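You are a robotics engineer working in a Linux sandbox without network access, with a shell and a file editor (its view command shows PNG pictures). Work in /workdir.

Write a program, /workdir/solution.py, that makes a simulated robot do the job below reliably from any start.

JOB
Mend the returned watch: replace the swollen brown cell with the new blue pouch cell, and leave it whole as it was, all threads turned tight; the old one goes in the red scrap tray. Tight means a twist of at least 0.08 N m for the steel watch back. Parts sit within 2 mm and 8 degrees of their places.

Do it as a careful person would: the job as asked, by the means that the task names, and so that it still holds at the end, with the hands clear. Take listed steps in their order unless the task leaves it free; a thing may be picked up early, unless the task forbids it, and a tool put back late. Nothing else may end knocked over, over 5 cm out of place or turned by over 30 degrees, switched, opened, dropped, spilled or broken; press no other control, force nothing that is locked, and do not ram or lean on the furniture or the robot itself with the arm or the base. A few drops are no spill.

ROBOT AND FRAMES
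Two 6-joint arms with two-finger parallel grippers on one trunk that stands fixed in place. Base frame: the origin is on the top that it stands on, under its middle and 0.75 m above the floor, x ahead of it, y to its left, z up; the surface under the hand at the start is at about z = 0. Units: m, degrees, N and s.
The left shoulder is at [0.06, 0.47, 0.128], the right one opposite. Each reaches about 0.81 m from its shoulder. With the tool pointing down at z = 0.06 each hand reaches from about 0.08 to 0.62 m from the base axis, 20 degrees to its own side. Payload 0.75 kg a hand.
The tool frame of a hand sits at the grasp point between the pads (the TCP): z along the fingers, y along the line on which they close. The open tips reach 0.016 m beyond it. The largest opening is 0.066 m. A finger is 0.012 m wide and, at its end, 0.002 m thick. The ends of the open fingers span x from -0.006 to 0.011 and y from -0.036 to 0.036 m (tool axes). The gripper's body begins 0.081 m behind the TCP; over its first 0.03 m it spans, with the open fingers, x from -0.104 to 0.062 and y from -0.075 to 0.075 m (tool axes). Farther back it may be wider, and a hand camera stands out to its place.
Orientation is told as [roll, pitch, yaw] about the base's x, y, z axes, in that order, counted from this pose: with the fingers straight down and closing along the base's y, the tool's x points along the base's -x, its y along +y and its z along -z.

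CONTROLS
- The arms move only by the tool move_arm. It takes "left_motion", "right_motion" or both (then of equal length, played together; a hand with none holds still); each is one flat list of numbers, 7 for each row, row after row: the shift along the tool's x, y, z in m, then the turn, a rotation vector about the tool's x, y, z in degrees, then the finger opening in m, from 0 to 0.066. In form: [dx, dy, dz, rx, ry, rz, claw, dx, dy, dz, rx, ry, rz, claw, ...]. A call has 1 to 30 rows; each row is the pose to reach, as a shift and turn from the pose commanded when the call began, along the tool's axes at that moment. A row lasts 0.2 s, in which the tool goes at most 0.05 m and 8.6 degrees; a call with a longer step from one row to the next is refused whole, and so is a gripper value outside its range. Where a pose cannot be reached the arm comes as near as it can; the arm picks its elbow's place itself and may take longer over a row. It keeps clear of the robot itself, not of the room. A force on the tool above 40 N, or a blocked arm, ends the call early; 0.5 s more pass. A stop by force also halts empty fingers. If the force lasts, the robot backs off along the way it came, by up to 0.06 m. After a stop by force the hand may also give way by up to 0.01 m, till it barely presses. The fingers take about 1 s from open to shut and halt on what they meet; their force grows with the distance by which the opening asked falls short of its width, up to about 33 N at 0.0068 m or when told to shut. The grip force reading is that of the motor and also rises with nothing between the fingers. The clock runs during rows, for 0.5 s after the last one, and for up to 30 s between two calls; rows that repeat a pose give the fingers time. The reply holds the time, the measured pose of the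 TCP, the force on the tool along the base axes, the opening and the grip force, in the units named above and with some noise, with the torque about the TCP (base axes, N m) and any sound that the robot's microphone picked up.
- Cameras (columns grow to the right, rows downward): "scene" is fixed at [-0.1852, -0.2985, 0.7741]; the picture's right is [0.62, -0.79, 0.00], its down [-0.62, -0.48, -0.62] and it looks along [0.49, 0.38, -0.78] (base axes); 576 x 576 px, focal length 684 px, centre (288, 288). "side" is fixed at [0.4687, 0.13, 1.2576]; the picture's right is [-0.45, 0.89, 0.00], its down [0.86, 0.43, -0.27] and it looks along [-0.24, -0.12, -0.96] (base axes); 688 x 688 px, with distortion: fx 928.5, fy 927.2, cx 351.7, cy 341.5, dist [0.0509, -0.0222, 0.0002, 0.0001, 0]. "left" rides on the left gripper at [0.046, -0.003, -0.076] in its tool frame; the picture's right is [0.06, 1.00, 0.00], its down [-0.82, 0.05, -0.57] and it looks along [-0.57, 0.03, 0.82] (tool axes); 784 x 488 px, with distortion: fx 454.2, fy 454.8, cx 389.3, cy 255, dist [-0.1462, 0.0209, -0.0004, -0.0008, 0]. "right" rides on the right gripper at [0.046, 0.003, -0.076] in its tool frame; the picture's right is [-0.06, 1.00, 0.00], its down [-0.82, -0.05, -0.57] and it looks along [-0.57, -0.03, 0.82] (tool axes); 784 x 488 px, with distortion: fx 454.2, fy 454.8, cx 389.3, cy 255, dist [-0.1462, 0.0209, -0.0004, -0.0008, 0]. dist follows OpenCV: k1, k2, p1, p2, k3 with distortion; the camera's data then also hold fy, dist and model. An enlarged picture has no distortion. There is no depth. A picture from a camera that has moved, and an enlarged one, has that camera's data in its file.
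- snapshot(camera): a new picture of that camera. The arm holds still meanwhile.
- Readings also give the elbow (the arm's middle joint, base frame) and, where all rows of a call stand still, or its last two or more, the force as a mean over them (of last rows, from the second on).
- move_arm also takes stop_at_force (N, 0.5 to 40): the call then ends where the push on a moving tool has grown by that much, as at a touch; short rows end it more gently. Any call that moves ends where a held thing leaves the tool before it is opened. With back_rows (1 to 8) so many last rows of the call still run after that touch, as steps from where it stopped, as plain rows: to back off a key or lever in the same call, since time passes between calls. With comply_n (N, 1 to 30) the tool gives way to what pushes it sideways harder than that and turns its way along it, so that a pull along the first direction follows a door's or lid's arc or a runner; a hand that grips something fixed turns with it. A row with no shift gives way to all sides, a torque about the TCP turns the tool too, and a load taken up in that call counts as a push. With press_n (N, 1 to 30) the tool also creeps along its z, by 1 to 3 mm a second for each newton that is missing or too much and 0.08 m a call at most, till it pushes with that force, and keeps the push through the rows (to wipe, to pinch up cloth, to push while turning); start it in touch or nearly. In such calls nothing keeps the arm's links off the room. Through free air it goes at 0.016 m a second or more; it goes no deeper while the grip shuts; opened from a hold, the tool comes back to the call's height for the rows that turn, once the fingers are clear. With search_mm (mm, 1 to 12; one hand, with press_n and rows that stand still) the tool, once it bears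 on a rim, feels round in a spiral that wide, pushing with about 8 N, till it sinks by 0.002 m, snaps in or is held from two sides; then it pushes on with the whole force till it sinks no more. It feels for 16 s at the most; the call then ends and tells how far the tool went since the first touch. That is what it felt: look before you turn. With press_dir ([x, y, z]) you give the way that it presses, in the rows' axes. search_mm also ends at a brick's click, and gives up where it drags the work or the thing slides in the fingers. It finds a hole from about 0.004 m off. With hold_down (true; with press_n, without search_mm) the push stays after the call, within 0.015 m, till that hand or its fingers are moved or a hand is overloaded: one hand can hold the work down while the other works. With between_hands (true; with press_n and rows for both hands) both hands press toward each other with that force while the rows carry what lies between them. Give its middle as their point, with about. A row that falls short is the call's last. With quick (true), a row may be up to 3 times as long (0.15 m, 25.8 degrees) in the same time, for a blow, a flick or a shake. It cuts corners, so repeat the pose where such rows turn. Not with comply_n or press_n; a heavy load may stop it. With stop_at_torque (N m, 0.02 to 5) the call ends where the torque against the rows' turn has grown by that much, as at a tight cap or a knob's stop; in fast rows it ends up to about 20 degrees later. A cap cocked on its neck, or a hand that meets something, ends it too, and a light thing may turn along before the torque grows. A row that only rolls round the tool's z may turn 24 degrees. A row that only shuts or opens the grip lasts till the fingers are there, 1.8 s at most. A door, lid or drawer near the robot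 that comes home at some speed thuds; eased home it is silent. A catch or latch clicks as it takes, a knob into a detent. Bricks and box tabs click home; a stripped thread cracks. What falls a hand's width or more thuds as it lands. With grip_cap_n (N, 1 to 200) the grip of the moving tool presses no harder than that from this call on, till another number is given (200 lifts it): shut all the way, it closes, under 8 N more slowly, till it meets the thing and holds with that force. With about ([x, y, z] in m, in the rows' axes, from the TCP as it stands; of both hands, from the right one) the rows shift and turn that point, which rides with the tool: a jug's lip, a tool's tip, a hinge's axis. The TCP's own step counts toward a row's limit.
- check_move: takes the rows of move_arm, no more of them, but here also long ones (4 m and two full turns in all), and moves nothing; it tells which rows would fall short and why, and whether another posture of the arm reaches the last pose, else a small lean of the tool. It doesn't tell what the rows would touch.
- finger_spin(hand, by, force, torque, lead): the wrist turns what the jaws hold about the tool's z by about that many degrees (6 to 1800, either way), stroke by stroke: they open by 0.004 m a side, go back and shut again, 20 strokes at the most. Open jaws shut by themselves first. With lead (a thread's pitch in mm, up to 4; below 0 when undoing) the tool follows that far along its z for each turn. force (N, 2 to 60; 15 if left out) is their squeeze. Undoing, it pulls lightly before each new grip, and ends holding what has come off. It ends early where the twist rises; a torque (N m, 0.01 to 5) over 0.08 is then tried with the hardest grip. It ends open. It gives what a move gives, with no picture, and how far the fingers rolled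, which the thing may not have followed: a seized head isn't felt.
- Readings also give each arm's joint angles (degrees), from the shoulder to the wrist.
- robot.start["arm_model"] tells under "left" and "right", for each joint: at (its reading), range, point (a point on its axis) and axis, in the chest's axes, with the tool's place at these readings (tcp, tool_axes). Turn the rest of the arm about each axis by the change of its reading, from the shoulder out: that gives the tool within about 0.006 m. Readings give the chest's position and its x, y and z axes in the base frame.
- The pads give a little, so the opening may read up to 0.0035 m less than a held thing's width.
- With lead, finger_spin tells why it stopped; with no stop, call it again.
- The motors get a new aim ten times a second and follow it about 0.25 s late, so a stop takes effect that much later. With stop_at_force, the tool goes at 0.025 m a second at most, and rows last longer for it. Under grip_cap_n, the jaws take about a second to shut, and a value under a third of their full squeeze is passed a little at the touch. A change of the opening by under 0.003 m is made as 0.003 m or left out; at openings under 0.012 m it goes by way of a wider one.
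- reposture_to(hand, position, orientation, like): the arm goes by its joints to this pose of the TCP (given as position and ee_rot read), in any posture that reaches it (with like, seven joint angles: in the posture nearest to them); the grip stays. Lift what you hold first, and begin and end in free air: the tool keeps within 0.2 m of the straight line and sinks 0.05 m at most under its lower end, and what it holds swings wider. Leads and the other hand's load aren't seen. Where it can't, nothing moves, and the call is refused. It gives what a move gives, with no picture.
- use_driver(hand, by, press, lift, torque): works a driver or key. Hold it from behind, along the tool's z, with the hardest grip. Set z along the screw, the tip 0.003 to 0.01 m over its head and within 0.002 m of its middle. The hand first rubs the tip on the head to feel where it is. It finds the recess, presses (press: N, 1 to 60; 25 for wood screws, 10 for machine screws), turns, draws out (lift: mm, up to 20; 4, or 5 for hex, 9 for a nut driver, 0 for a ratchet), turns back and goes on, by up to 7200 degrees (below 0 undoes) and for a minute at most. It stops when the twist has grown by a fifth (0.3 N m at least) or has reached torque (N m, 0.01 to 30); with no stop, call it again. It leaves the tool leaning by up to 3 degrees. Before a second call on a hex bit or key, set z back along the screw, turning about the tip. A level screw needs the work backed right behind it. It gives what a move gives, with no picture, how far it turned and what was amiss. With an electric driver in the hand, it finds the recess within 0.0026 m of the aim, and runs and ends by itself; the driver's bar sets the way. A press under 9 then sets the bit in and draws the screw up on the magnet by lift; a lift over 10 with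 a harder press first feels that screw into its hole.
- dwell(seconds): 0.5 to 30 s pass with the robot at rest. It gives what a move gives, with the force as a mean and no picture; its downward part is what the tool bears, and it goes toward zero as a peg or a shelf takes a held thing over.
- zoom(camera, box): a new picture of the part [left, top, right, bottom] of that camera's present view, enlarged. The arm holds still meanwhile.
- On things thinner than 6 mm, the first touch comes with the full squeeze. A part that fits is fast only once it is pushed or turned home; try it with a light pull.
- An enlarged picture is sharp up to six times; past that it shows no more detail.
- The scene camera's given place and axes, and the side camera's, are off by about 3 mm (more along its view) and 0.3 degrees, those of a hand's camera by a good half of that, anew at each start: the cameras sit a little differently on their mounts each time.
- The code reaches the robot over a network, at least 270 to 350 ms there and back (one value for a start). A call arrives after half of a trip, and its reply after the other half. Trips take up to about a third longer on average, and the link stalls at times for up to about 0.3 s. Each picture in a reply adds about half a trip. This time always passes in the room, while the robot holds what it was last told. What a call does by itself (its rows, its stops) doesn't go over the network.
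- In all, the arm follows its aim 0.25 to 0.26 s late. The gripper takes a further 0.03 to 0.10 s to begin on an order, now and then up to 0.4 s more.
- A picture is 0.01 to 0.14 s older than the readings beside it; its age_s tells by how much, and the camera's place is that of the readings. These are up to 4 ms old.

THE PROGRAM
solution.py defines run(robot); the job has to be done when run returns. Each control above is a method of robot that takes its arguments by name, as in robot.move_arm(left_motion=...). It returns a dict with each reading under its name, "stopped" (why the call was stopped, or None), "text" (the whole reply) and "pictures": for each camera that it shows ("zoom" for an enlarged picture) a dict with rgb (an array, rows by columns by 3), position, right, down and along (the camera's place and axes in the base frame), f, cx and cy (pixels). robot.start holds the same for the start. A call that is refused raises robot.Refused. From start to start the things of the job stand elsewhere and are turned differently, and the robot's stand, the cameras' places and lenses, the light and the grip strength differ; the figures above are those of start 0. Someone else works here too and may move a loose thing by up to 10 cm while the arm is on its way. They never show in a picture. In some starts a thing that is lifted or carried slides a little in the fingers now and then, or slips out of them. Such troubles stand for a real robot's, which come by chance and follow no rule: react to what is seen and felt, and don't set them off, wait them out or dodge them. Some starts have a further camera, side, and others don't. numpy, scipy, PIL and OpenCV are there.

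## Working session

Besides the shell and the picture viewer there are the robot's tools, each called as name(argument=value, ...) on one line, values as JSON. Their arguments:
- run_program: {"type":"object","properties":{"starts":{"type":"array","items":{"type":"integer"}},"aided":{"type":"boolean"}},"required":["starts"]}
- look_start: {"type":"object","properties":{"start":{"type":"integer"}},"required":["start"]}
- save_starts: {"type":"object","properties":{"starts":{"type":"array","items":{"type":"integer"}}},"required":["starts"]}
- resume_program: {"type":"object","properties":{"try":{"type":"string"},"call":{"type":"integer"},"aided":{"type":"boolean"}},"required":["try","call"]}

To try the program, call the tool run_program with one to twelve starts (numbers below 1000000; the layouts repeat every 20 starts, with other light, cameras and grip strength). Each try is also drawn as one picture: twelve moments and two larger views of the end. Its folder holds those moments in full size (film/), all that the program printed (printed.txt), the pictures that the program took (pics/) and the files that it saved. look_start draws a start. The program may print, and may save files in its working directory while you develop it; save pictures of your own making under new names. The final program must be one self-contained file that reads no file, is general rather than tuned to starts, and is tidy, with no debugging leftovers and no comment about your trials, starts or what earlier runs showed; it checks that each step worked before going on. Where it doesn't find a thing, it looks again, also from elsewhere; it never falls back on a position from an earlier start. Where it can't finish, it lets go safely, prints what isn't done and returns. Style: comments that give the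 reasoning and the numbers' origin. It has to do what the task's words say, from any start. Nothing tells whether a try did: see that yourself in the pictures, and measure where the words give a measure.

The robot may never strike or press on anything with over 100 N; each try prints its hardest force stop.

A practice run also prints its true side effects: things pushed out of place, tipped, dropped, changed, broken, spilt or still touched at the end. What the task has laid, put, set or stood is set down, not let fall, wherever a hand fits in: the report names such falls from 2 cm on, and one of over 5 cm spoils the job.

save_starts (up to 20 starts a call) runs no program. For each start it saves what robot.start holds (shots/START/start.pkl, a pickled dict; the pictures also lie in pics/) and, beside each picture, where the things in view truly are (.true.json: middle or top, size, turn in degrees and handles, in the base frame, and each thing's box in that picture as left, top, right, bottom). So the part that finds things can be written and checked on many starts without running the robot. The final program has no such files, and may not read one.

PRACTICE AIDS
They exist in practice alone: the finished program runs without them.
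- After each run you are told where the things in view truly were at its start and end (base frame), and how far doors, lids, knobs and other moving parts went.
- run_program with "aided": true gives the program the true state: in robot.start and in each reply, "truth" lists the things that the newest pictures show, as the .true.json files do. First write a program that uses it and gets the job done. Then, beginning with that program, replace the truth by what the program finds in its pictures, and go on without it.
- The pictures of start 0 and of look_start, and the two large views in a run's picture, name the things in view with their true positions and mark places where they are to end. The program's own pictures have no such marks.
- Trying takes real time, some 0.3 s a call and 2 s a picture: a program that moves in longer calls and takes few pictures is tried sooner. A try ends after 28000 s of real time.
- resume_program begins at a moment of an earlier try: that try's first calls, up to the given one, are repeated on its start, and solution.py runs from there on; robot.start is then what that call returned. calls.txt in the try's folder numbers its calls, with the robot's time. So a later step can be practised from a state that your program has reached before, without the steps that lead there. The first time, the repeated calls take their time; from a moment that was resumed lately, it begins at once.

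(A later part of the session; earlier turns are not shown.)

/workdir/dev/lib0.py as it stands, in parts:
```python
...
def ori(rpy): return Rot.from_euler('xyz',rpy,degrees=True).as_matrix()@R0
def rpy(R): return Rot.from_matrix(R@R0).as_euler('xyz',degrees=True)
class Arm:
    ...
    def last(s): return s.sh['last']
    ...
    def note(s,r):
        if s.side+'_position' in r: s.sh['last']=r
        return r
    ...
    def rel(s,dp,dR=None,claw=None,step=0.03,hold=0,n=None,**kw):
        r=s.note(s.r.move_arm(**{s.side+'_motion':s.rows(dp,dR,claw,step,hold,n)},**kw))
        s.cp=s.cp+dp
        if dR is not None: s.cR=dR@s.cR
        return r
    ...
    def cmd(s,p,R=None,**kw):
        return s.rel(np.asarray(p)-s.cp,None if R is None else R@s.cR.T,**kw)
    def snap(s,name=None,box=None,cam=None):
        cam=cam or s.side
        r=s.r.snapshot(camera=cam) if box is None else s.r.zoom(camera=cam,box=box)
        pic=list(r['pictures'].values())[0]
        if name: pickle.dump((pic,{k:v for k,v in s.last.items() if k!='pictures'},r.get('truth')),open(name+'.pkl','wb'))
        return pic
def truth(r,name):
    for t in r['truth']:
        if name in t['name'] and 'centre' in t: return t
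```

run_program(starts=[10], aided=true)

```text
start 10: the program ran to its end; ended at 79 s after 74 calls; force stops 0; side effects: none; picture: runs/003_start10/film.png
truly, at the start (base frame, m): blue pouch cell middle [0.162, -0.18, 0.015], turned -91.0 degrees; round watch case middle [0.22, -0.02, 0.019], turned -90.0 degrees; steel watch back middle [0.22, -0.02, 0.026], turned -90.0 degrees; red scrap tray top [0.205, 0.206, 0.004], turned -107.0 degrees; repair leaflet middle [0.465, -0.043, 0.133], turned -109.0 degrees; red scrap tray middle [0.205, 0.206, 0.013], turned -107.0 degrees; small blue parts rest middle [0.184, -0.236, 0.006], turned -91.0 degrees
truly, at the end (base frame, m): blue pouch cell middle [0.162, -0.18, 0.015], turned -91.0 degrees; round watch case middle [0.22, -0.02, 0.019], turned -90.0 degrees; steel watch back middle [0.22, -0.02, 0.026], turned -90.0 degrees; red scrap tray top [0.205, 0.206, 0.004], turned -107.0 degrees; small blue parts rest middle [0.184, -0.236, 0.006], turned -91.0 degrees; red scrap tray middle [0.205, 0.206, 0.013], turned -107.0 degrees; repair leaflet middle [0.465, -0.043, 0.133], turned -109.0 degrees
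.1 stop None
s2 t 58.7 p [219.4 -22.5  62.4] cmd [220. -20.  71.] rot [-1.0, 0.0, -0.1] F [-2.2, -6.3, -4.9] None T [0.32, -0.08, -0.02] w 0.0659 0.1 stop None
s2 t 59.9 p [219.5 -22.3  62.8] cmd [220. -20.  70.] rot [-0.9, -0.1, -0.1] F [0.2, 0.4, -2.5] None T [0.07, -0.01, -0.04] w 0.0659 0.0 stop None
s2 t 61.0 p [219.7 -22.4  62.9] cmd [220. -20.  69.] rot [-0.9, -0.1, -0.1] F [0.2, 1.0, -2.0] None T [-0.07, -0.01, -0.01] w 0.0659 0.1 stop None
s2 t 62.1 p [219.8 -22.3  63.1] cmd [220. -20.  68.] rot [-0.9, -0.1, -0.1] F [0.0, 1.5, -1.5] None T [-0.15, 0.08, -0.03] w 0.0659 0.0 stop None
s2 t 63.2 p [219.8 -22.2  63.2] cmd [220. -20.  67.] rot [-0.8, -0.1, -0.1] F [0.2, 1.8, -0.4] None T [-0.3, 0.12, 0.01] w 0.0659 0.1 stop None
s2 t 64.2 p [219.9 -21.4  63.4] cmd [220. -20.  66.] rot [-0.7, -0.1, -0.1] F [0.1, 2.0, 0.4] None T [-0.3, 0.16, -0.01] w 0.0659 0.0 stop None
s2 t 65.3 p [220.2 -20.8  63.3] cmd [220. -20.  65.] rot [-0.5, -0.2, -0.1] F [3.1, 5.4, 0.8] None T [-0.27, 0.13, -0.01] w 0.0659 0.0 stop None
s2 t 66.3 p [220.3 -20.4  63.2] cmd [220. -20.  64.] rot [-0.4, -0.2, -0.1] F [1.8, 6.9, 1.4] None T [-0.34, 0.09, 0.02] w 0.0659 0.0 stop None
s2 t 67.4 p [220.3 -20.2  63.1] cmd [220. -20.  63.] rot [-0.3, -0.3, -0.1] F [1.8, 4.4, 1.5] None T [-0.34, 0.09, -0.03] w 0.0659 0.0 stop None
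s2 t 68.4 p [220.4 -19.9  62.6] cmd [220. -20.  62.] rot [-0.1, -0.3, -0.1] F [2.2, 6.0, 2.9] None T [-0.29, 0.13, -0.01] w 0.0659 0.0 stop None
s2 t 69.5 p [220.6 -19.5  62.5] cmd [220. -20.  61.] rot [0.0, -0.4, -0.1] F [1.9, 5.1, 3.8] None T [-0.3, 0.09, -0.04] w 0.0659 0.1 stop None
s2 t 70.6 p [220.5 -19.6  62.3] cmd [220. -20.  62.] rot [0.0, -0.4, -0.1] F [-0.4, -0.3, 1.0] None T [-0.05, 0.02, 0.01] w 0.0659 0.1 stop None
s2 t 71.6 p [220.5 -19.7  62.2] cmd [220. -20.  63.] rot [0.0, -0.4, 0.0] F [-0.4, -0.5, 0.4] None T [0.13, -0.03, -0.03] w 0.0659 0.1 stop None
s2 t 72.7 p [220.4 -19.8  62.2] cmd [220. -20.  64.] rot [-0.1, -0.4, 0.0] F [-1.1, -2.6, -0.8] None T [0.34, -0.13, 0.01] w 0.0659 0.1 stop None
s2 t 73.7 p [220.4 -20.1  62.1] cmd [220. -20.  65.] rot [-0.2, -0.3, 0.0] F [-0.4, 0.6, -1.6] None T [0.2, -0.07, 0.0] w 0.0659 0.1 stop None
 t 76.4 p [219.1 -23.3  78.5] cmd [220. -20.  95.] rot [-2.0, 0.3, -0.1] F [0.4, -0.6, -7.4] [0.39, 0.06, -6.89] T [0.3, -0.12, 0.03] w 0.0299 0.0 stop None
 t 78.4 p [219.4 -22.9  79.8] cmd [220. -20.  95.] rot [-1.9, 0.3, -0.1] F [0.0, 1.3, -5.4] [0.54, 1.06, -6.69] T [0.31, -0.1, -0.02] w 0.0 25.6 stop None
```

```bash
cd /workdir; cut -c1-150 runs/003_start10/printed.txt | sed 's/None//g; s/ w 0.0659.*//' | head -56; cat > dev/mont.py <<'EOF'
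import sys,pickle
from PIL import Image, ImageDraw
import numpy as np
def load(f):
    if f.endswith('.pkl'):
        o=pickle.load(open(f,'rb')); return Image.fromarray(o[0]['rgb'])
    return Image.open(f).convert('RGB')
def mont(fs,out='/workdir/v/a.png',cols=2,sc=1):
    ims=[load(f) if isinstance(f,str) else Image.fromarray(f) for f in fs]
    w=int(max(i.width for i in ims)*sc); h=int(max(i.height for i in ims)*sc)
    M=Image.new('RGB',(w*cols,h*((len(ims)+cols-1)//cols)))
    for k,i in enumerate(ims):
        i=i.resize((int(i.width*sc),int(i.height*sc)),Image.LANCZOS)
        if isinstance(fs[k],str): ImageDraw.Draw(i).text((3,3),'/'.join(fs[k].split('/')[-3:]),fill=(255,255,0))
        M.paste(i,(w*(k%cols),h*(k//cols)))
    M.save(out)
if __name__=='__main__':
    mont(sys.argv[3:],cols=int(sys.argv[1]),sc=float(sys.argv[2]))
EOF
python3 dev/mont.py 2 1 runs/003_start10/{a150,a90,a65,z65,c30,c0}.pkl
```

```text
L t 2.3 p [251.5 298.7 220. ] cmd [250. 300. 220.] rot [0.3, 0.4, -0.1] F [7.5, -6.4, 4.9]  T [0.23, 0.18, -0.02]
R t 4.8 p [219.6 -24.3 153.2] cmd [220. -20. 150.] rot [-0.1, -0.1, -0.1] F [-4.1, -14.5, -2.5]  T [-0.29, 0.12, 0.02]
R t 6.8 p [220.3 -18.1  97.5] cmd [220. -20.  90.] rot [0.7, -0.4, -0.1] F [1.1, 1.1, 4.5]  T [-0.28, 0.15, -0.01]
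R t 8.3 p [220.4 -17.7  71.7] cmd [220. -20.  65.] rot [0.7, -0.4, -0.1] F [1.1, 2.8, 4.8]  T [-0.26, 0.17, 0.0]
taken ['stopped', 'text', 'taken', 'truth', 'pictures']
s0 t 10.9 p [220.5 -18.3  70.1] cmd [221. -20.  65.] rot [0.5, -0.5, 0.0] F [-2.0, -4.4, 2.6]  T [-0.03, 0.08, -0.03]
s0 t 12.1 p [220.5 -18.4  69.9] cmd [222. -20.  65.] rot [0.5, -0.5, 0.0] F [-0.6, 0.9, 3.0]  T [-0.18, 0.14, -0.04]
s0 t 13.2 p [222.2 -18.8  69.7] cmd [223. -20.  65.] rot [0.5, -0.5, -0.1] F [-1.5, -2.6, 3.0]  T [0.05, 0.04, -0.03]
s0 t 14.2 p [222.6 -19.   69.6] cmd [224. -20.  65.] rot [0.4, -0.5, -0.1] F [-2.6, -4.5, 1.6]  T [0.05, 0.06, -0.05]
s0 t 15.3 p [223.6 -19.3  68.7] cmd [225. -20.  65.] rot [0.3, -0.4, -0.1] F [-4.6, -10.9, -0.8]  T [0.18, 0.0, -0.03]
s0 t 16.4 p [224.1 -19.4  68.7] cmd [226. -20.  65.] rot [0.3, -0.4, -0.1] F [-2.7, -3.8, 1.2]  T [0.05, -0.01, -0.04]
s0 t 17.4 p [225.  -19.7  68.5] cmd [225. -20.  65.] rot [0.3, -0.4, -0.1] F [-2.2, -3.2, 0.5]  T [0.07, -0.01, -0.04]
s0 t 18.4 p [225.  -19.8  68.3] cmd [224. -20.  65.] rot [0.3, -0.4, -0.1] F [-1.6, -1.3, 2.7]  T [-0.03, 0.02, -0.04]
s0 t 19.5 p [225.  -19.9  68.1] cmd [223. -20.  65.] rot [0.3, -0.4, -0.1] F [0.6, 2.4, 4.0]  T [-0.14, 0.13, -0.02]
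s0 t 20.5 p [224.5 -20.2  68.1] cmd [222. -20.  65.] rot [0.2, -0.4, -0.1] F [1.1, -1.0, 2.9]  T [-0.13, 0.1, 0.04]
s0 t 21.6 p [223.3 -20.   67.8] cmd [221. -20.  65.] rot [0.2, -0.4, 0.0] F [2.0, 2.9, 3.3]  T [-0.25, 0.14, -0.01]
s0 t 22.6 p [222.8 -19.9  67.4] cmd [220. -20.  65.] rot [0.1, -0.4, 0.0] F [2.9, 4.4, 3.0]  T [-0.21, 0.1, -0.02]
s0 t 23.7 p [220.8 -19.6  66.4] cmd [219. -20.  65.] rot [0.1, -0.4, 0.0] F [2.3, 5.9, 3.9]  T [-0.28, 0.15, 0.04]
s0 t 24.7 p [220.1 -20.1  65.6] cmd [218. -20.  65.] rot [0.0, -0.3, 0.0] F [3.5, 6.5, 3.9]  T [-0.28, 0.12, 0.0]
s0 t 25.9 p [218.4 -19.8  65.3] cmd [217. -20.  65.] rot [-0.1, -0.3, 0.0] F [3.3, 6.3, 3.0]  T [-0.26, 0.12, 0.03]
s0 t 26.9 p [218.1 -19.8  65.1] cmd [216. -20.  65.] rot [-0.1, -0.3, 0.0] F [2.6, 4.9, 2.7]  T [-0.2, 0.11, 0.04]
s0 t 28.0 p [217.9 -19.9  64.9] cmd [217. -20.  65.] rot [-0.1, -0.3, 0.0] F [2.0, 3.6, 2.2]  T [-0.19, 0.07, 0.03]
s0 t 29.1 p [217.9 -19.9  64.8] cmd [218. -20.  65.] rot [-0.1, -0.3, 0.0] F [-1.0, -3.3, -0.6]  T [0.08, 0.01, 0.02]
s0 t 30.1 p [218.  -19.9  64.9] cmd [219. -20.  65.] rot [-0.1, -0.3, 0.0] F [-2.0, -5.4, -1.2]  T [0.14, -0.06, -0.04]
s0 t 31.2 p [218.2 -19.8  65. ] cmd [220. -20.  65.] rot [-0.1, -0.3, 0.0] F [-2.8, -5.1, 0.9]  T [-0.03, 0.07, -0.07]
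s1 t 32.2 p [218.9 -19.3  66. ] cmd [220. -19.  65.] rot [0.0, -0.4, 0.0] F [-5.0, -12.7, -1.5]  T [0.25, -0.06, -0.02]
s1 t 33.3 p [219.1 -19.   66.2] cmd [220. -18.  65.] rot [0.1, -0.4, 0.0] F [-3.9, -12.8, -1.5]  T [0.23, -0.03, -0.08]
s1 t 34.4 p [219.6 -17.2  67.4] cmd [220. -17.  65.] rot [0.3, -0.4, -0.1] F [-5.6, -14.4, -1.1]  T [0.3, -0.09, -0.02]
s1 t 35.4 p [219.7 -17.   67.4] cmd [220. -16.  65.] rot [0.3, -0.4, -0.1] F [-4.9, -13.0, -1.4]  T [0.32, -0.04, -0.02]
s1 t 36.5 p [220.1 -16.1  67.4] cmd [220. -15.  65.] rot [0.2, -0.4, -0.1] F [-5.3, -14.3, -1.9]  T [0.31, -0.12, -0.03]
s1 t 37.5 p [220.2 -15.5  67.6] cmd [220. -14.  65.] rot [0.2, -0.4, -0.1] F [-5.5, -14.8, -1.8]  T [0.31, -0.11, -0.03]
s1 t 38.6 p [220.2 -15.3  67.7] cmd [220. -15.  65.] rot [0.2, -0.4, -0.1] F [-1.0, -3.7, 1.5]  T [0.1, 0.06, -0.02]
s1 t 39.6 p [220.2 -15.4  67.5] cmd [220. -16.  65.] rot [0.2, -0.4, -0.1] F [-1.3, -3.6, 0.9]  T [0.09, -0.02, 0.0]
s1 t 40.7 p [220.2 -15.4  67.4] cmd [220. -17.  65.] rot [0.2, -0.4, -0.1] F [0.2, 0.6, 1.7]  T [-0.04, 0.03, 0.0]
s1 t 41.7 p [219.7 -17.   64.9] cmd [220. -18.  65.] rot [-0.1, -0.3, -0.1] F [2.0, 6.9, 3.2]  T [-0.32, 0.15, -0.05]
s1 t 42.8 p [219.4 -18.6  63.1] cmd [220. -19.  65.] rot [-0.3, -0.3, -0.1] F [2.1, 8.4, 1.3]  T [-0.2, 0.07, -0.05]
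s1 t 43.9 p [219.1 -19.7  62. ] cmd [220. -20.  65.] rot [-0.5, -0.2, 0.0] F [2.0, 8.8, 2.6]  T [-0.26, 0.12, -0.04]
s1 t 45.0 p [219.5 -20.2  61.5] cmd [220. -21.  65.] rot [-0.5, -0.2, 0.0] F [3.9, 9.2, 2.2]  T [-0.3, 0.14, -0.05]
s1 t 46.0 p [219.1 -21.8  59.3] cmd [220. -22.  65.] rot [-0.7, -0.1, 0.0] F [3.9, 11.1, 1.2]  T [-0.28, 0.12, -0.07]
s1 t 47.0 p [219.1 -22.   59.2] cmd [220. -23.  65.] rot [-0.7, -0.1, 0.0] F [2.8, 10.6, 1.3]  T [-0.24, 0.12, -0.04]
s1 t 48.1 p [218.7 -23.9  56.9] cmd [220. -24.  65.] rot [-1.0, 0.0, 0.0] F [3.7, 13.1, 0.0]  T [-0.28, 0.13, -0.07]
s1 t 49.2 p [218.8 -24.   56.9] cmd [220. -23.  65.] rot [-1.0, 0.0, 0.0] F [2.6, 8.2, -0.3]  T [-0.21, 0.09, -0.01]
s1 t 50.2 p [218.8 -24.   57.1] cmd [220. -22.  65.] rot [-1.0, 0.0, 0.0] F [-0.4, -2.6, -3.3]  T [0.06, -0.02, -0.01]
s1 t 51.2 p [218.9 -23.8  57.3] cmd [220. -21.  65.] rot [-1.0, 0.0, 0.0] F [-0.9, -2.3, -3.0]  T [0.08, -0.02, -0.02]
s1 t 52.3 p [219.  -23.1  58.5] cmd [220. -20.  65.] rot [-0.8, -0.1, 0.0] F [-2.4, -7.4, -4.0]  T [0.22, -0.08, 0.0]
s2 t 53.3 p [219.6 -22.   59.7] cmd [220. -20.  66.] rot [-0.7, -0.1, 0.0] F [-1.2, -6.1, -3.4]  T [0.32, -0.08, -0.03]
s2 t 54.4 p [219.5 -22.2  60. ] cmd [220. -20.  67.] rot [-0.7, -0.1, 0.0] F [-2.1, -5.7, -3.5]  T [0.34, -0.11, -0.02]
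s2 t 55.4 p [219.5 -22.8  60.3] cmd [220. -20.  68.] rot [-0.9, -0.1, 0.0] F [-2.7, -5.9, -4.4]  T [0.31, -0.06, 0.0]
s2 t 56.5 p [219.4 -22.5  61. ] cmd [220. -20.  69.] rot [-0.9, -0.1, 0.0] F [-3.4, -6.7, -4.9]  T [0.32, -0.1, -0.04]
s2 t 57.6 p [219.4 -22.8  61.6] cmd [220. -20.  70.] rot [-1.0, 0.0, -0.1] F [-2.6, -4.9, -4.8]  T [0.27, -0.09, 0.02]
s2 t 58.7 p [219.4 -22.5  62.4] cmd [220. -20.  71.] rot [-1.0, 0.0, -0.1] F [-2.2, -6.3, -4.9]  T [0.32, -0.08, -0.02]
s2 t 59.9 p [219.5 -22.3  62.8] cmd [220. -20.  70.] rot [-0.9, -0.1, -0.1] F [0.2, 0.4, -2.5]  T [0.07, -0.01, -0.04]
s2 t 61.0 p [219.7 -22.4  62.9] cmd [220. -20.  69.] rot [-0.9, -0.1, -0.1] F [0.2, 1.0, -2.0]  T [-0.07, -0.01, -0.01]
s2 t 62.1 p [219.8 -22.3  63.1] cmd [220. -20.  68.] rot [-0.9, -0.1, -0.1] F [0.0, 1.5, -1.5]  T [-0.15, 0.08, -0.03]
s2 t 63.2 p [219.8 -22.2  63.2] cmd [220. -20.  67.] rot [-0.8, -0.1, -0.1] F [0.2, 1.8, -0.4]  T [-0.3, 0.12, 0.01]
s2 t 64.2 p [219.9 -21.4  63.4] cmd [220. -20.  66.] rot [-0.7, -0.1, -0.1] F [0.1, 2.0, 0.4]  T [-0.3, 0.16, -0.01]
```

View /workdir/v/a.png

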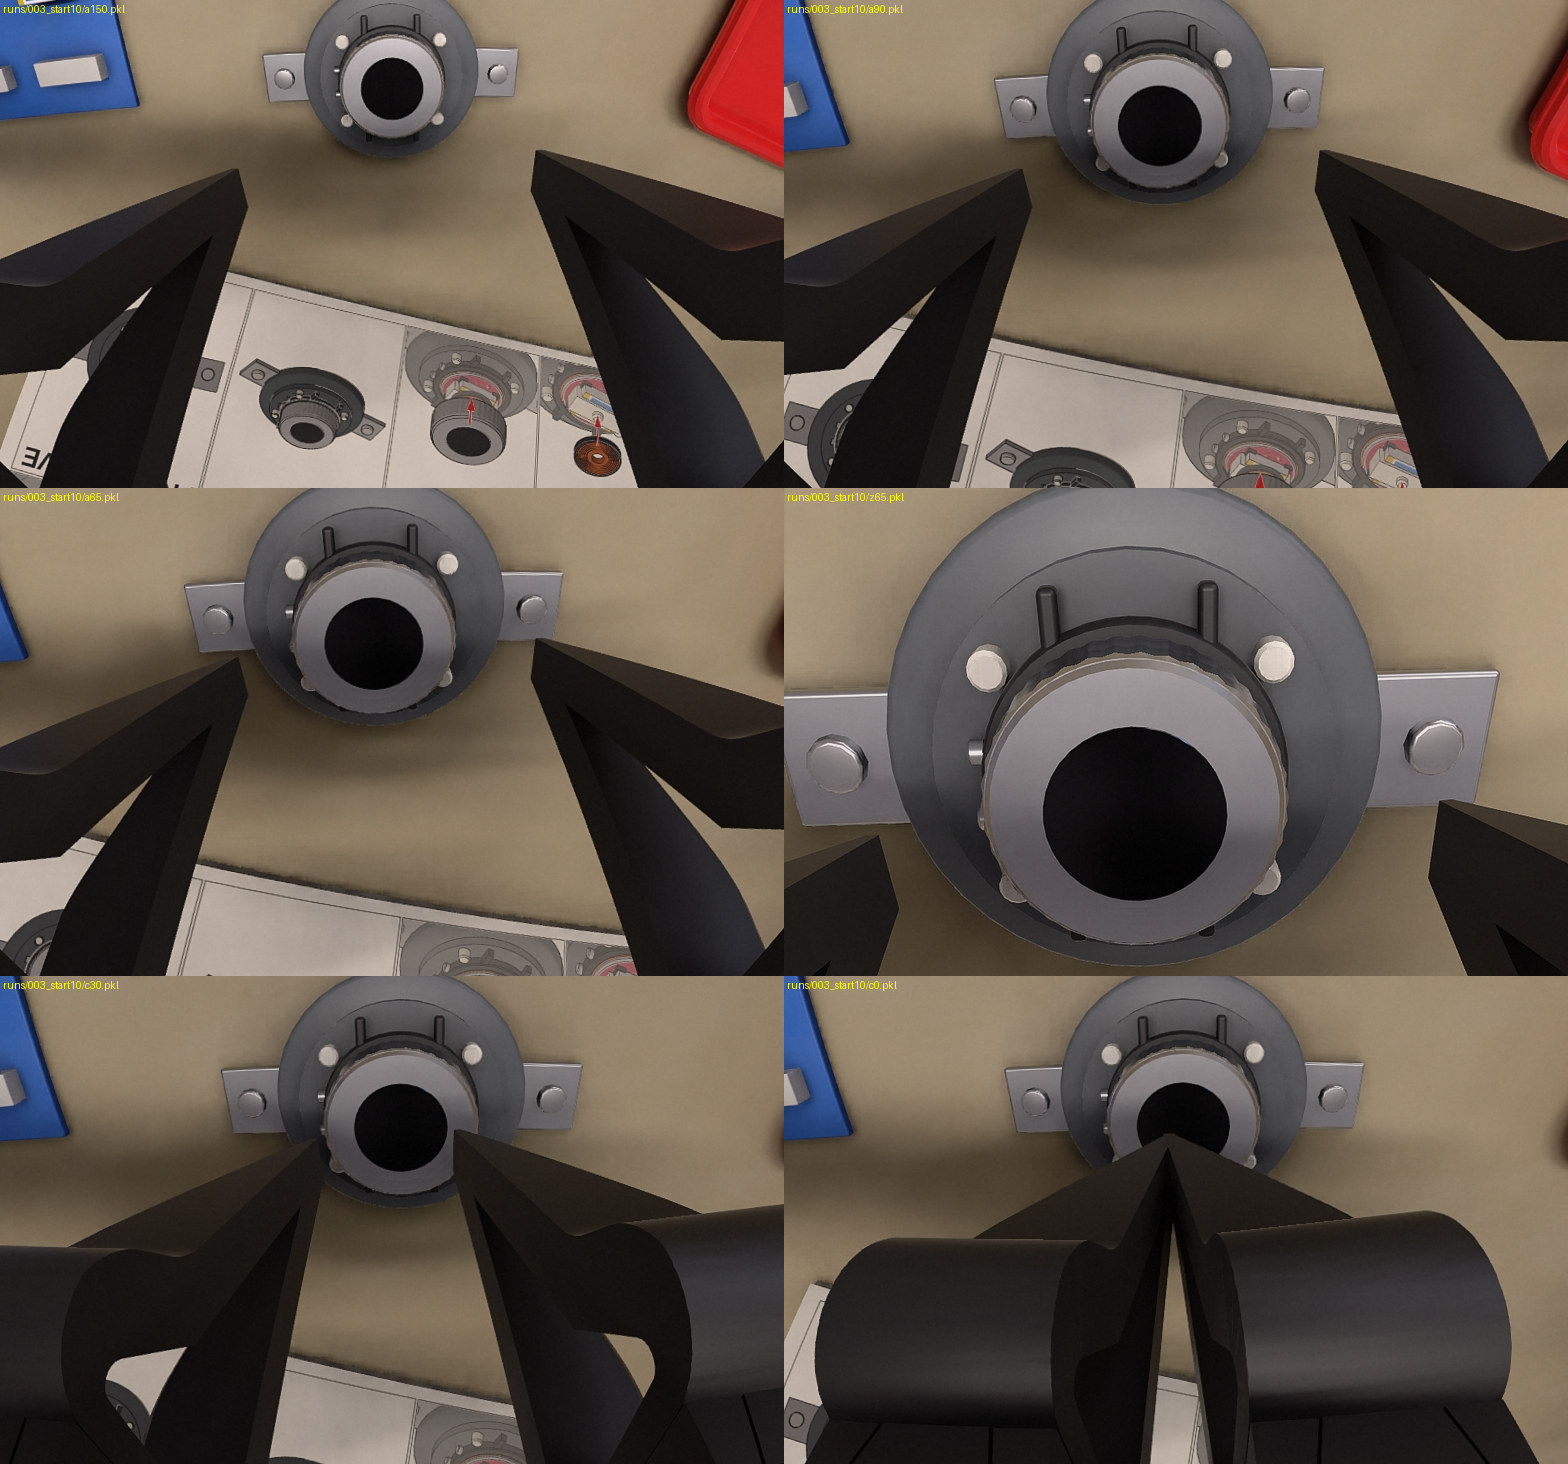

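```bash
cd /workdir; cat > solution.py <<'EOF'
import sys; sys.path.insert(0,'/workdir/dev')
from lib0 import *
def run(robot):
    sh={}; R=Arm(robot,'right',sh); L=Arm(robot,'left',sh)
    w=np.array(truth(robot.start,'case')['centre'])
    log=[]
    rng=np.random.default_rng(1)
    def rec(a,tag):
        log.append((a.side,tag,a.cp.copy(),a.cR.copy(),{k:v for k,v in a.last.items() if k not in('pictures','truth','text')}))
    for A,B,sg in((R,L,1),(L,R,-1)):
        B.cmd([0.25,0.3*sg,0.22],ori([0,0,0]))
        c=np.array([w[0],w[1],0.10])
        A.cmd(c+[0,0,0.05],ori([0,0,0])); rec(A,'go')
        for i in range(70 if sg>0 else 30):
            s=rng.choice([0.002,0.005,0.012])
            p=c+0.6*(A.cp-c)+rng.normal(size=3)*s; p[2]=max(p[2],0.08)
            e=0.6*rpy(A.cR)+rng.normal(size=3)*s*200
            A.cmd(p,ori(e)); rec(A,'mv')
            if i%10==0:
                for t in (0.5,0.5,3): A.note(robot.dwell(seconds=t)); rec(A,'dw')
            if i%4==0: A.snap('p_%s_%d'%(A.side,len(log)-1))
    pickle.dump((robot.start['arm_model'],log),open('log.pkl','wb'))
EOF
```

```text
(no output)
```

run_program(starts=[10,7,0], aided=true)

```text
start 10: the program crashed; ended at 110 s after 88 calls; force stops 0; side effects: none; picture: runs/004_start10/film.png
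truly, at the start (base frame, m): blue pouch cell middle [0.162, -0.18, 0.015], turned -91.0 degrees; round watch case middle [0.22, -0.02, 0.019], turned -90.0 degrees; steel watch back middle [0.22, -0.02, 0.026], turned -90.0 degrees; red scrap tray top [0.205, 0.206, 0.004], turned -107.0 degrees; repair leaflet middle [0.465, -0.043, 0.133], turned -109.0 degrees; red scrap tray middle [0.205, 0.206, 0.013], turned -107.0 degrees; small blue parts rest middle [0.184, -0.236, 0.006], turned -91.0 degrees
truly, at the end (base frame, m): blue pouch cell middle [0.162, -0.18, 0.015], turned -91.0 degrees; round watch case middle [0.22, -0.02, 0.019], turned -90.0 degrees; steel watch back middle [0.22, -0.02, 0.026], turned -90.0 degrees; red scrap tray top [0.205, 0.206, 0.004], turned -107.0 degrees; repair leaflet middle [0.465, -0.043, 0.133], turned -109.0 degrees; red scrap tray middle [0.205, 0.206, 0.013], turned -107.0 degrees; small blue parts rest middle [0.184, -0.236, 0.006], turned -91.0 degrees
Traceback (most recent call last):
  File "solution.py", line 18, in run
    A.cmd(p,ori(e)); rec(A,'mv')
    ~~~~~^^^^^^^^^^
  File "/workdir/dev/lib0.py", line 39, in cmd
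    return s.rel(np.asarray(p)-s.cp,None if R is None else R@s.cR.T,**kw)
           ~~~~~^^^^^^^^^^^^^^^^^^^^^^^^^^^^^^^^^^^^^^^^^^^^^^^^^^^^^^^^^
  File "/workdir/dev/lib0.py", line 32, in rel
    r=s.note(s.r.move_arm(**{s.side+'_motion':s.rows(dp,dR,claw,step,hold,n)},**kw))
             ~~~~~~~~~~~~^^^^^^^^^^^^^^^^^^^^^^^^^^^^^^^^^^^^^^^^^^^^^^^^^^^^^^^^^^
Refused: motion must be a list of 7 to 210 entries

start 7: the program crashed; ended at 113 s after 90 calls; force stops 0; side effects: none; picture: runs/004_start7/film.png
truly, at the start (base frame, m): blue pouch cell middle [0.001, -0.201, 0.015], turned -76.0 degrees; round watch case middle [0.12, -0.07, 0.019], turned -90.0 degrees; steel watch back middle [0.12, -0.07, 0.026], turned -90.0 degrees; red scrap tray top [0.12, 0.128, 0.004], turned -72.0 degrees; repair leaflet middle [0.374, -0.084, 0.133], turned -94.0 degrees; small blue parts rest middle [0.036, -0.25, 0.006], turned -76.0 degrees
truly, at the end (base frame, m): blue pouch cell middle [0.001, -0.201, 0.015], turned -76.0 degrees; round watch case middle [0.12, -0.07, 0.019], turned -90.0 degrees; steel watch back middle [0.12, -0.07, 0.026], turned -90.0 degrees; red scrap tray top [0.12, 0.128, 0.004], turned -72.0 degrees; repair leaflet middle [0.374, -0.084, 0.133], turned -94.0 degrees; red scrap tray middle [0.12, 0.128, 0.013], turned -72.0 degrees
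Traceback (most recent call last):
  File "solution.py", line 18, in run
    A.cmd(p,ori(e)); rec(A,'mv')
    ~~~~~^^^^^^^^^^
  File "/workdir/dev/lib0.py", line 39, in cmd
    return s.rel(np.asarray(p)-s.cp,None if R is None else R@s.cR.T,**kw)
           ~~~~~^^^^^^^^^^^^^^^^^^^^^^^^^^^^^^^^^^^^^^^^^^^^^^^^^^^^^^^^^
  File "/workdir/dev/lib0.py", line 32, in rel
    r=s.note(s.r.move_arm(**{s.side+'_motion':s.rows(dp,dR,claw,step,hold,n)},**kw))
             ~~~~~~~~~~~~^^^^^^^^^^^^^^^^^^^^^^^^^^^^^^^^^^^^^^^^^^^^^^^^^^^^^^^^^^
Refused: motion must be a list of 7 to 210 entries

start 0: the program crashed; ended at 105 s after 88 calls; force stops 0; side effects: none; picture: runs/004_start0/film.png
truly, at the start (base frame, m): blue pouch cell middle [0.186, -0.149, 0.015], turned -93.0 degrees; round watch case middle [0.32, -0.07, 0.019], turned -90.0 degrees; steel watch back middle [0.32, -0.07, 0.026], turned -90.0 degrees; red scrap tray top [0.3, 0.159, 0.004], turned -117.0 degrees; red scrap tray middle [0.3, 0.159, 0.013], turned -117.0 degrees; repair leaflet middle [0.523, -0.026, 0.133], turned -96.0 degrees; small blue parts rest middle [0.205, -0.206, 0.006], turned -93.0 degrees
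truly, at the end (base frame, m): blue pouch cell middle [0.186, -0.149, 0.015], turned -93.0 degrees; round watch case middle [0.32, -0.07, 0.019], turned -90.0 degrees; steel watch back middle [0.32, -0.07, 0.026], turned -90.0 degrees; red scrap tray top [0.3, 0.159, 0.004], turned -117.0 degrees; repair leaflet middle [0.523, -0.026, 0.133], turned -96.0 degrees; small blue parts rest middle [0.205, -0.206, 0.006], turned -93.0 degrees; red scrap tray middle [0.3, 0.159, 0.013], turned -117.0 degrees
Traceback (most recent call last):
  File "solution.py", line 18, in run
    A.cmd(p,ori(e)); rec(A,'mv')
    ~~~~~^^^^^^^^^^
  File "/workdir/dev/lib0.py", line 39, in cmd
    return s.rel(np.asarray(p)-s.cp,None if R is None else R@s.cR.T,**kw)
           ~~~~~^^^^^^^^^^^^^^^^^^^^^^^^^^^^^^^^^^^^^^^^^^^^^^^^^^^^^^^^^
  File "/workdir/dev/lib0.py", line 32, in rel
    r=s.note(s.r.move_arm(**{s.side+'_motion':s.rows(dp,dR,claw,step,hold,n)},**kw))
             ~~~~~~~~~~~~^^^^^^^^^^^^^^^^^^^^^^^^^^^^^^^^^^^^^^^^^^^^^^^^^^^^^^^^^^
Refused: motion must be a list of 7 to 210 entries
```

```bash
python3 -c "import matplotlib; print(matplotlib.__version__)"
```

```text
Traceback (most recent call last):
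  File "<string>", line 1, in <module>
    import matplotlib; print(matplotlib.__version__)
    ^^^^^^^^^^^^^^^^^
ModuleNotFoundError: No module named 'matplotlib'
```

```bash
cd /workdir; sed -i 's/if dR is not None: s.cR=dR@s.cR/if dR is not None: s.cR=Rot.from_matrix(dR@s.cR).as_matrix()/' dev/lib0.py
cat > dev/plot.py <<'EOF'
import numpy as np, cv2
COL=[(200,0,0),(0,140,0),(0,0,220),(200,120,0),(150,0,150),(0,150,150),(90,90,90)]
def plot(panels,out='/workdir/v/p.png',cols=3,W=520,H=300):
    """panels: list of (title,[(x,y,style)])"""
    M=np.full((H*((len(panels)+cols-1)//cols),W*cols,3),255,np.uint8)
    for k,(t,ss) in enumerate(panels):
        im=M[H*(k//cols):H*(k//cols+1),W*(k%cols):W*(k%cols+1)]
        X=np.concatenate([np.ravel(s[0]) for s in ss]); Y=np.concatenate([np.ravel(s[1]) for s in ss])
        x0,x1,y0,y1=np.nanmin(X),np.nanmax(X)+1e-9,np.nanmin(Y),np.nanmax(Y)+1e-9
        f=lambda x,y:(int(55+(x-x0)/(x1-x0)*(W-65)),int(H-22-(y-y0)/(y1-y0)*(H-45)))
        for v in np.linspace(0,1,5):
            y=y0+v*(y1-y0); x=x0+v*(x1-x0)
            cv2.line(im,f(x0,y),f(x1,y),(230,230,230)); cv2.putText(im,'%.3g'%y,(2,f(x0,y)[1]+4),0,0.38,(0,0,0))
            cv2.putText(im,'%.3g'%x,(f(x,y0)[0]-18,H-6),0,0.38,(0,0,0))
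        if y0<0<y1: cv2.line(im,f(x0,0),f(x1,0),(150,150,150))
        if x0<0<x1: cv2.line(im,f(0,y0),f(0,y1),(150,150,150))
        for j,s in enumerate(ss):
            P=[f(a,b) for a,b in zip(s[0],s[1]) if np.isfinite(a+b)]
            if len(s)>2 and s[2]=='-':
                for a,b in zip(P,P[1:]): cv2.line(im,a,b,COL[j%7],1,cv2.LINE_AA)
            for a in P: cv2.circle(im,a,2,COL[j%7],-1)
        cv2.putText(im,t,(60,14),0,0.45,(0,0,0))
    cv2.imwrite(out,M[...,::-1])
EOF
```

```text
(no output)
```

run_program(starts=[10,7,0], aided=true)

```text
start 10: the program ran to its end; ended at 198 s after 160 calls; force stops 0; side effects: none; picture: runs/005_start10/film.png
truly, at the start (base frame, m): blue pouch cell middle [0.162, -0.18, 0.015], turned -91.0 degrees; round watch case middle [0.22, -0.02, 0.019], turned -90.0 degrees; steel watch back middle [0.22, -0.02, 0.026], turned -90.0 degrees; red scrap tray top [0.205, 0.206, 0.004], turned -107.0 degrees; repair leaflet middle [0.465, -0.043, 0.133], turned -109.0 degrees; red scrap tray middle [0.205, 0.206, 0.013], turned -107.0 degrees; small blue parts rest middle [0.184, -0.236, 0.006], turned -91.0 degrees
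truly, at the end (base frame, m): blue pouch cell middle [0.162, -0.18, 0.015], turned -91.0 degrees; round watch case middle [0.22, -0.02, 0.019], turned -90.0 degrees; steel watch back middle [0.22, -0.02, 0.026], turned -90.0 degrees; red scrap tray top [0.205, 0.206, 0.004], turned -107.0 degrees; small blue parts rest middle [0.184, -0.236, 0.006], turned -91.0 degrees; repair leaflet middle [0.465, -0.043, 0.133], turned -109.0 degrees; red scrap tray middle [0.205, 0.206, 0.013], turned -107.0 degrees

start 7: the program ran to its end; ended at 196 s after 160 calls; force stops 0; side effects: none; picture: runs/005_start7/film.png
truly, at the start (base frame, m): blue pouch cell middle [0.001, -0.201, 0.015], turned -76.0 degrees; round watch case middle [0.12, -0.07, 0.019], turned -90.0 degrees; steel watch back middle [0.12, -0.07, 0.026], turned -90.0 degrees; red scrap tray top [0.12, 0.128, 0.004], turned -72.0 degrees; repair leaflet middle [0.374, -0.084, 0.133], turned -94.0 degrees; small blue parts rest middle [0.036, -0.25, 0.006], turned -76.0 degrees
truly, at the end (base frame, m): blue pouch cell middle [0.001, -0.201, 0.015], turned -76.0 degrees; round watch case middle [0.12, -0.07, 0.019], turned -90.0 degrees; steel watch back middle [0.12, -0.07, 0.026], turned -90.0 degrees; red scrap tray top [0.12, 0.128, 0.004], turned -72.0 degrees; small blue parts rest middle [0.036, -0.25, 0.006], turned -76.0 degrees; red scrap tray middle [0.12, 0.128, 0.013], turned -72.0 degrees; repair leaflet middle [0.374, -0.084, 0.133], turned -94.0 degrees

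start 0: the program ran to its end; ended at 190 s after 160 calls; force stops 0; side effects: none; picture: runs/005_start0/film.png
truly, at the start (base frame, m): blue pouch cell middle [0.186, -0.149, 0.015], turned -93.0 degrees; round watch case middle [0.32, -0.07, 0.019], turned -90.0 degrees; steel watch back middle [0.32, -0.07, 0.026], turned -90.0 degrees; red scrap tray top [0.3, 0.159, 0.004], turned -117.0 degrees; red scrap tray middle [0.3, 0.159, 0.013], turned -117.0 degrees; repair leaflet middle [0.523, -0.026, 0.133], turned -96.0 degrees; small blue parts rest middle [0.205, -0.206, 0.006], turned -93.0 degrees
truly, at the end (base frame, m): blue pouch cell middle [0.186, -0.149, 0.015], turned -93.0 degrees; round watch case middle [0.32, -0.07, 0.019], turned -90.0 degrees; steel watch back middle [0.32, -0.07, 0.026], turned -90.0 degrees; red scrap tray top [0.3, 0.159, 0.004], turned -117.0 degrees; repair leaflet middle [0.523, -0.026, 0.133], turned -96.0 degrees; red scrap tray middle [0.3, 0.159, 0.013], turned -117.0 degrees; small blue parts rest middle [0.205, -0.206, 0.006], turned -93.0 degrees
```

```bash
cd /workdir; cat > dev/kin.py <<'EOF'
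import numpy as np
from scipy.spatial.transform import Rotation as Rot
IDX=[0,1,3,4,5,6]
class Kin:
    def __init__(s,m,chest=(0,0,0.128)):
        s.q0=np.radians(m['at'])[IDX]; s.pt=np.array(m['point'])[IDX]+chest; ax=np.array(m['axis'])[IDX]
        s.ax=ax/np.linalg.norm(ax,axis=1)[:,None]; s.tcp=np.array(m['tcp'])+chest
        s.R=Rot.from_matrix(np.array(m['tool_axes']).T).as_matrix()
    def fk(s,q):
        R=np.eye(3); t=np.zeros(3); P=[];A=[]
        Rs=Rot.from_rotvec(s.ax*(q-s.q0)[:,None]).as_matrix()
        for i in range(6):
            P.append(R@s.pt[i]+t); A.append(R@s.ax[i])
            t=t+R@(s.pt[i]-Rs[i]@s.pt[i]); R=R@Rs[i]
        p=R@s.tcp+t; A=np.array(A)
        return p,R@s.R,np.vstack([np.cross(A,p-np.array(P)).T,A.T])
    def ik(s,p,R,q):
        q=q.copy()
        for _ in range(20):
            a,B,J=s.fk(q); e=np.r_[p-a,Rot.from_matrix(R@B.T).as_rotvec()]
            if np.abs(e).max()<1e-7: break
            q+=np.linalg.solve(J,e)
        return q
EOF
cat > dev/an1.py <<'EOF'
import sys; sys.path.insert(0,'dev')
from lib0 import *; from kin import *; from plot import plot
P=[]
for st in (10,7,0):
    m,log=pickle.load(open(f'runs/005_start{st}/log.pkl','rb'))
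    for side in ('right',):
        K=Kin(m[side]); Q=[];C=[];T=[];E=[];tg=[];Qr=[];tt=[]
        for sd,tag,cp,cR,r in log:
            if sd!=side: continue
            q=np.radians(r[sd+'_joint angles'])[IDX]
            p,R,J=K.fk(q); E.append(p-r[sd+'_position']); Qr.append(q)
            Q.append(K.ik(np.array(r[sd+'_position']),ori(r[sd+'_ee_rot']),q)); C.append(K.ik(cp,cR,q))
            T.append(J.T@np.r_[r[sd+'_contact_force'],r[sd+'_ft_torque']]); tg.append(tag); tt.append(r['clock'])
        Q,C,T,E,Qr=map(np.array,(Q,C,T,E,Qr)); Q=np.degrees(Q);C=np.degrees(C)
        print(st,side,'fk err',E.mean(0)*1e3,E.std(0)*1e3,'q diff',(Q-np.degrees(Qr)).std(0).round(3))
        mv=np.array(tg[1:])=='mv'
        for j in range(6):
            P.append((f'{st} j{j} e=c-q vs dq',[(np.diff(Q[:,j])[mv],(C-Q)[1:,j][mv]),(np.diff(Q[:,j])[~mv],(C-Q)[1:,j][~mv])]))
        print([np.polyfit(np.radians(C-Q)[:,j],T[:,j],1).round(2) for j in range(6)])
        if st==10:
            P2=[(f'j{j} T vs e',[((C-Q)[:,j],T[:,j])]) for j in range(6)]+[(f'j{j}',[(tt[:45],C[:45,j],'-'),(tt[:45],Q[:45,j],'-')]) for j in range(6)]
plot(P,H=230); plot(P2,'v/p2.png')
EOF
python3 dev/an1.py
```

```text
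10 right fk err [-0.02802452  0.06651381  0.02921614] [0.27328457 0.22213624 0.27270435] q diff [0.032 0.038 0.055 0.041 0.054 0.042]
[array([-49.34,  -0.1 ]), array([6.87, 0.42]), array([-330.9 ,   -0.68]), array([ 1.16, -0.  ]), array([1.7309e+02, 5.0000e-02]), array([-4.25, -0.02])]
7 right fk err [-0.01659111  0.00476129 -0.06199763] [0.25069223 0.23763152 0.29505665] q diff [0.037 0.043 0.051 0.038 0.048 0.043]
[array([-50.32,  -0.  ]), array([-1.53,  0.25]), array([-308.84,   -1.26]), array([-1.77,  0.04]), array([83.06, -0.24]), array([-1.6, -0. ])]
0 right fk err [0.03096622 0.116557   0.03001647] [0.2515749  0.22380372 0.28307098] q diff [0.032 0.044 0.057 0.044 0.052 0.051]
[array([-53.83,  -0.  ]), array([20.88,  0.59]), array([-3.456e+02,  1.000e-01]), array([-2.75,  0.02]), array([165.56,   0.29]), array([-2.73, -0.  ])]
```

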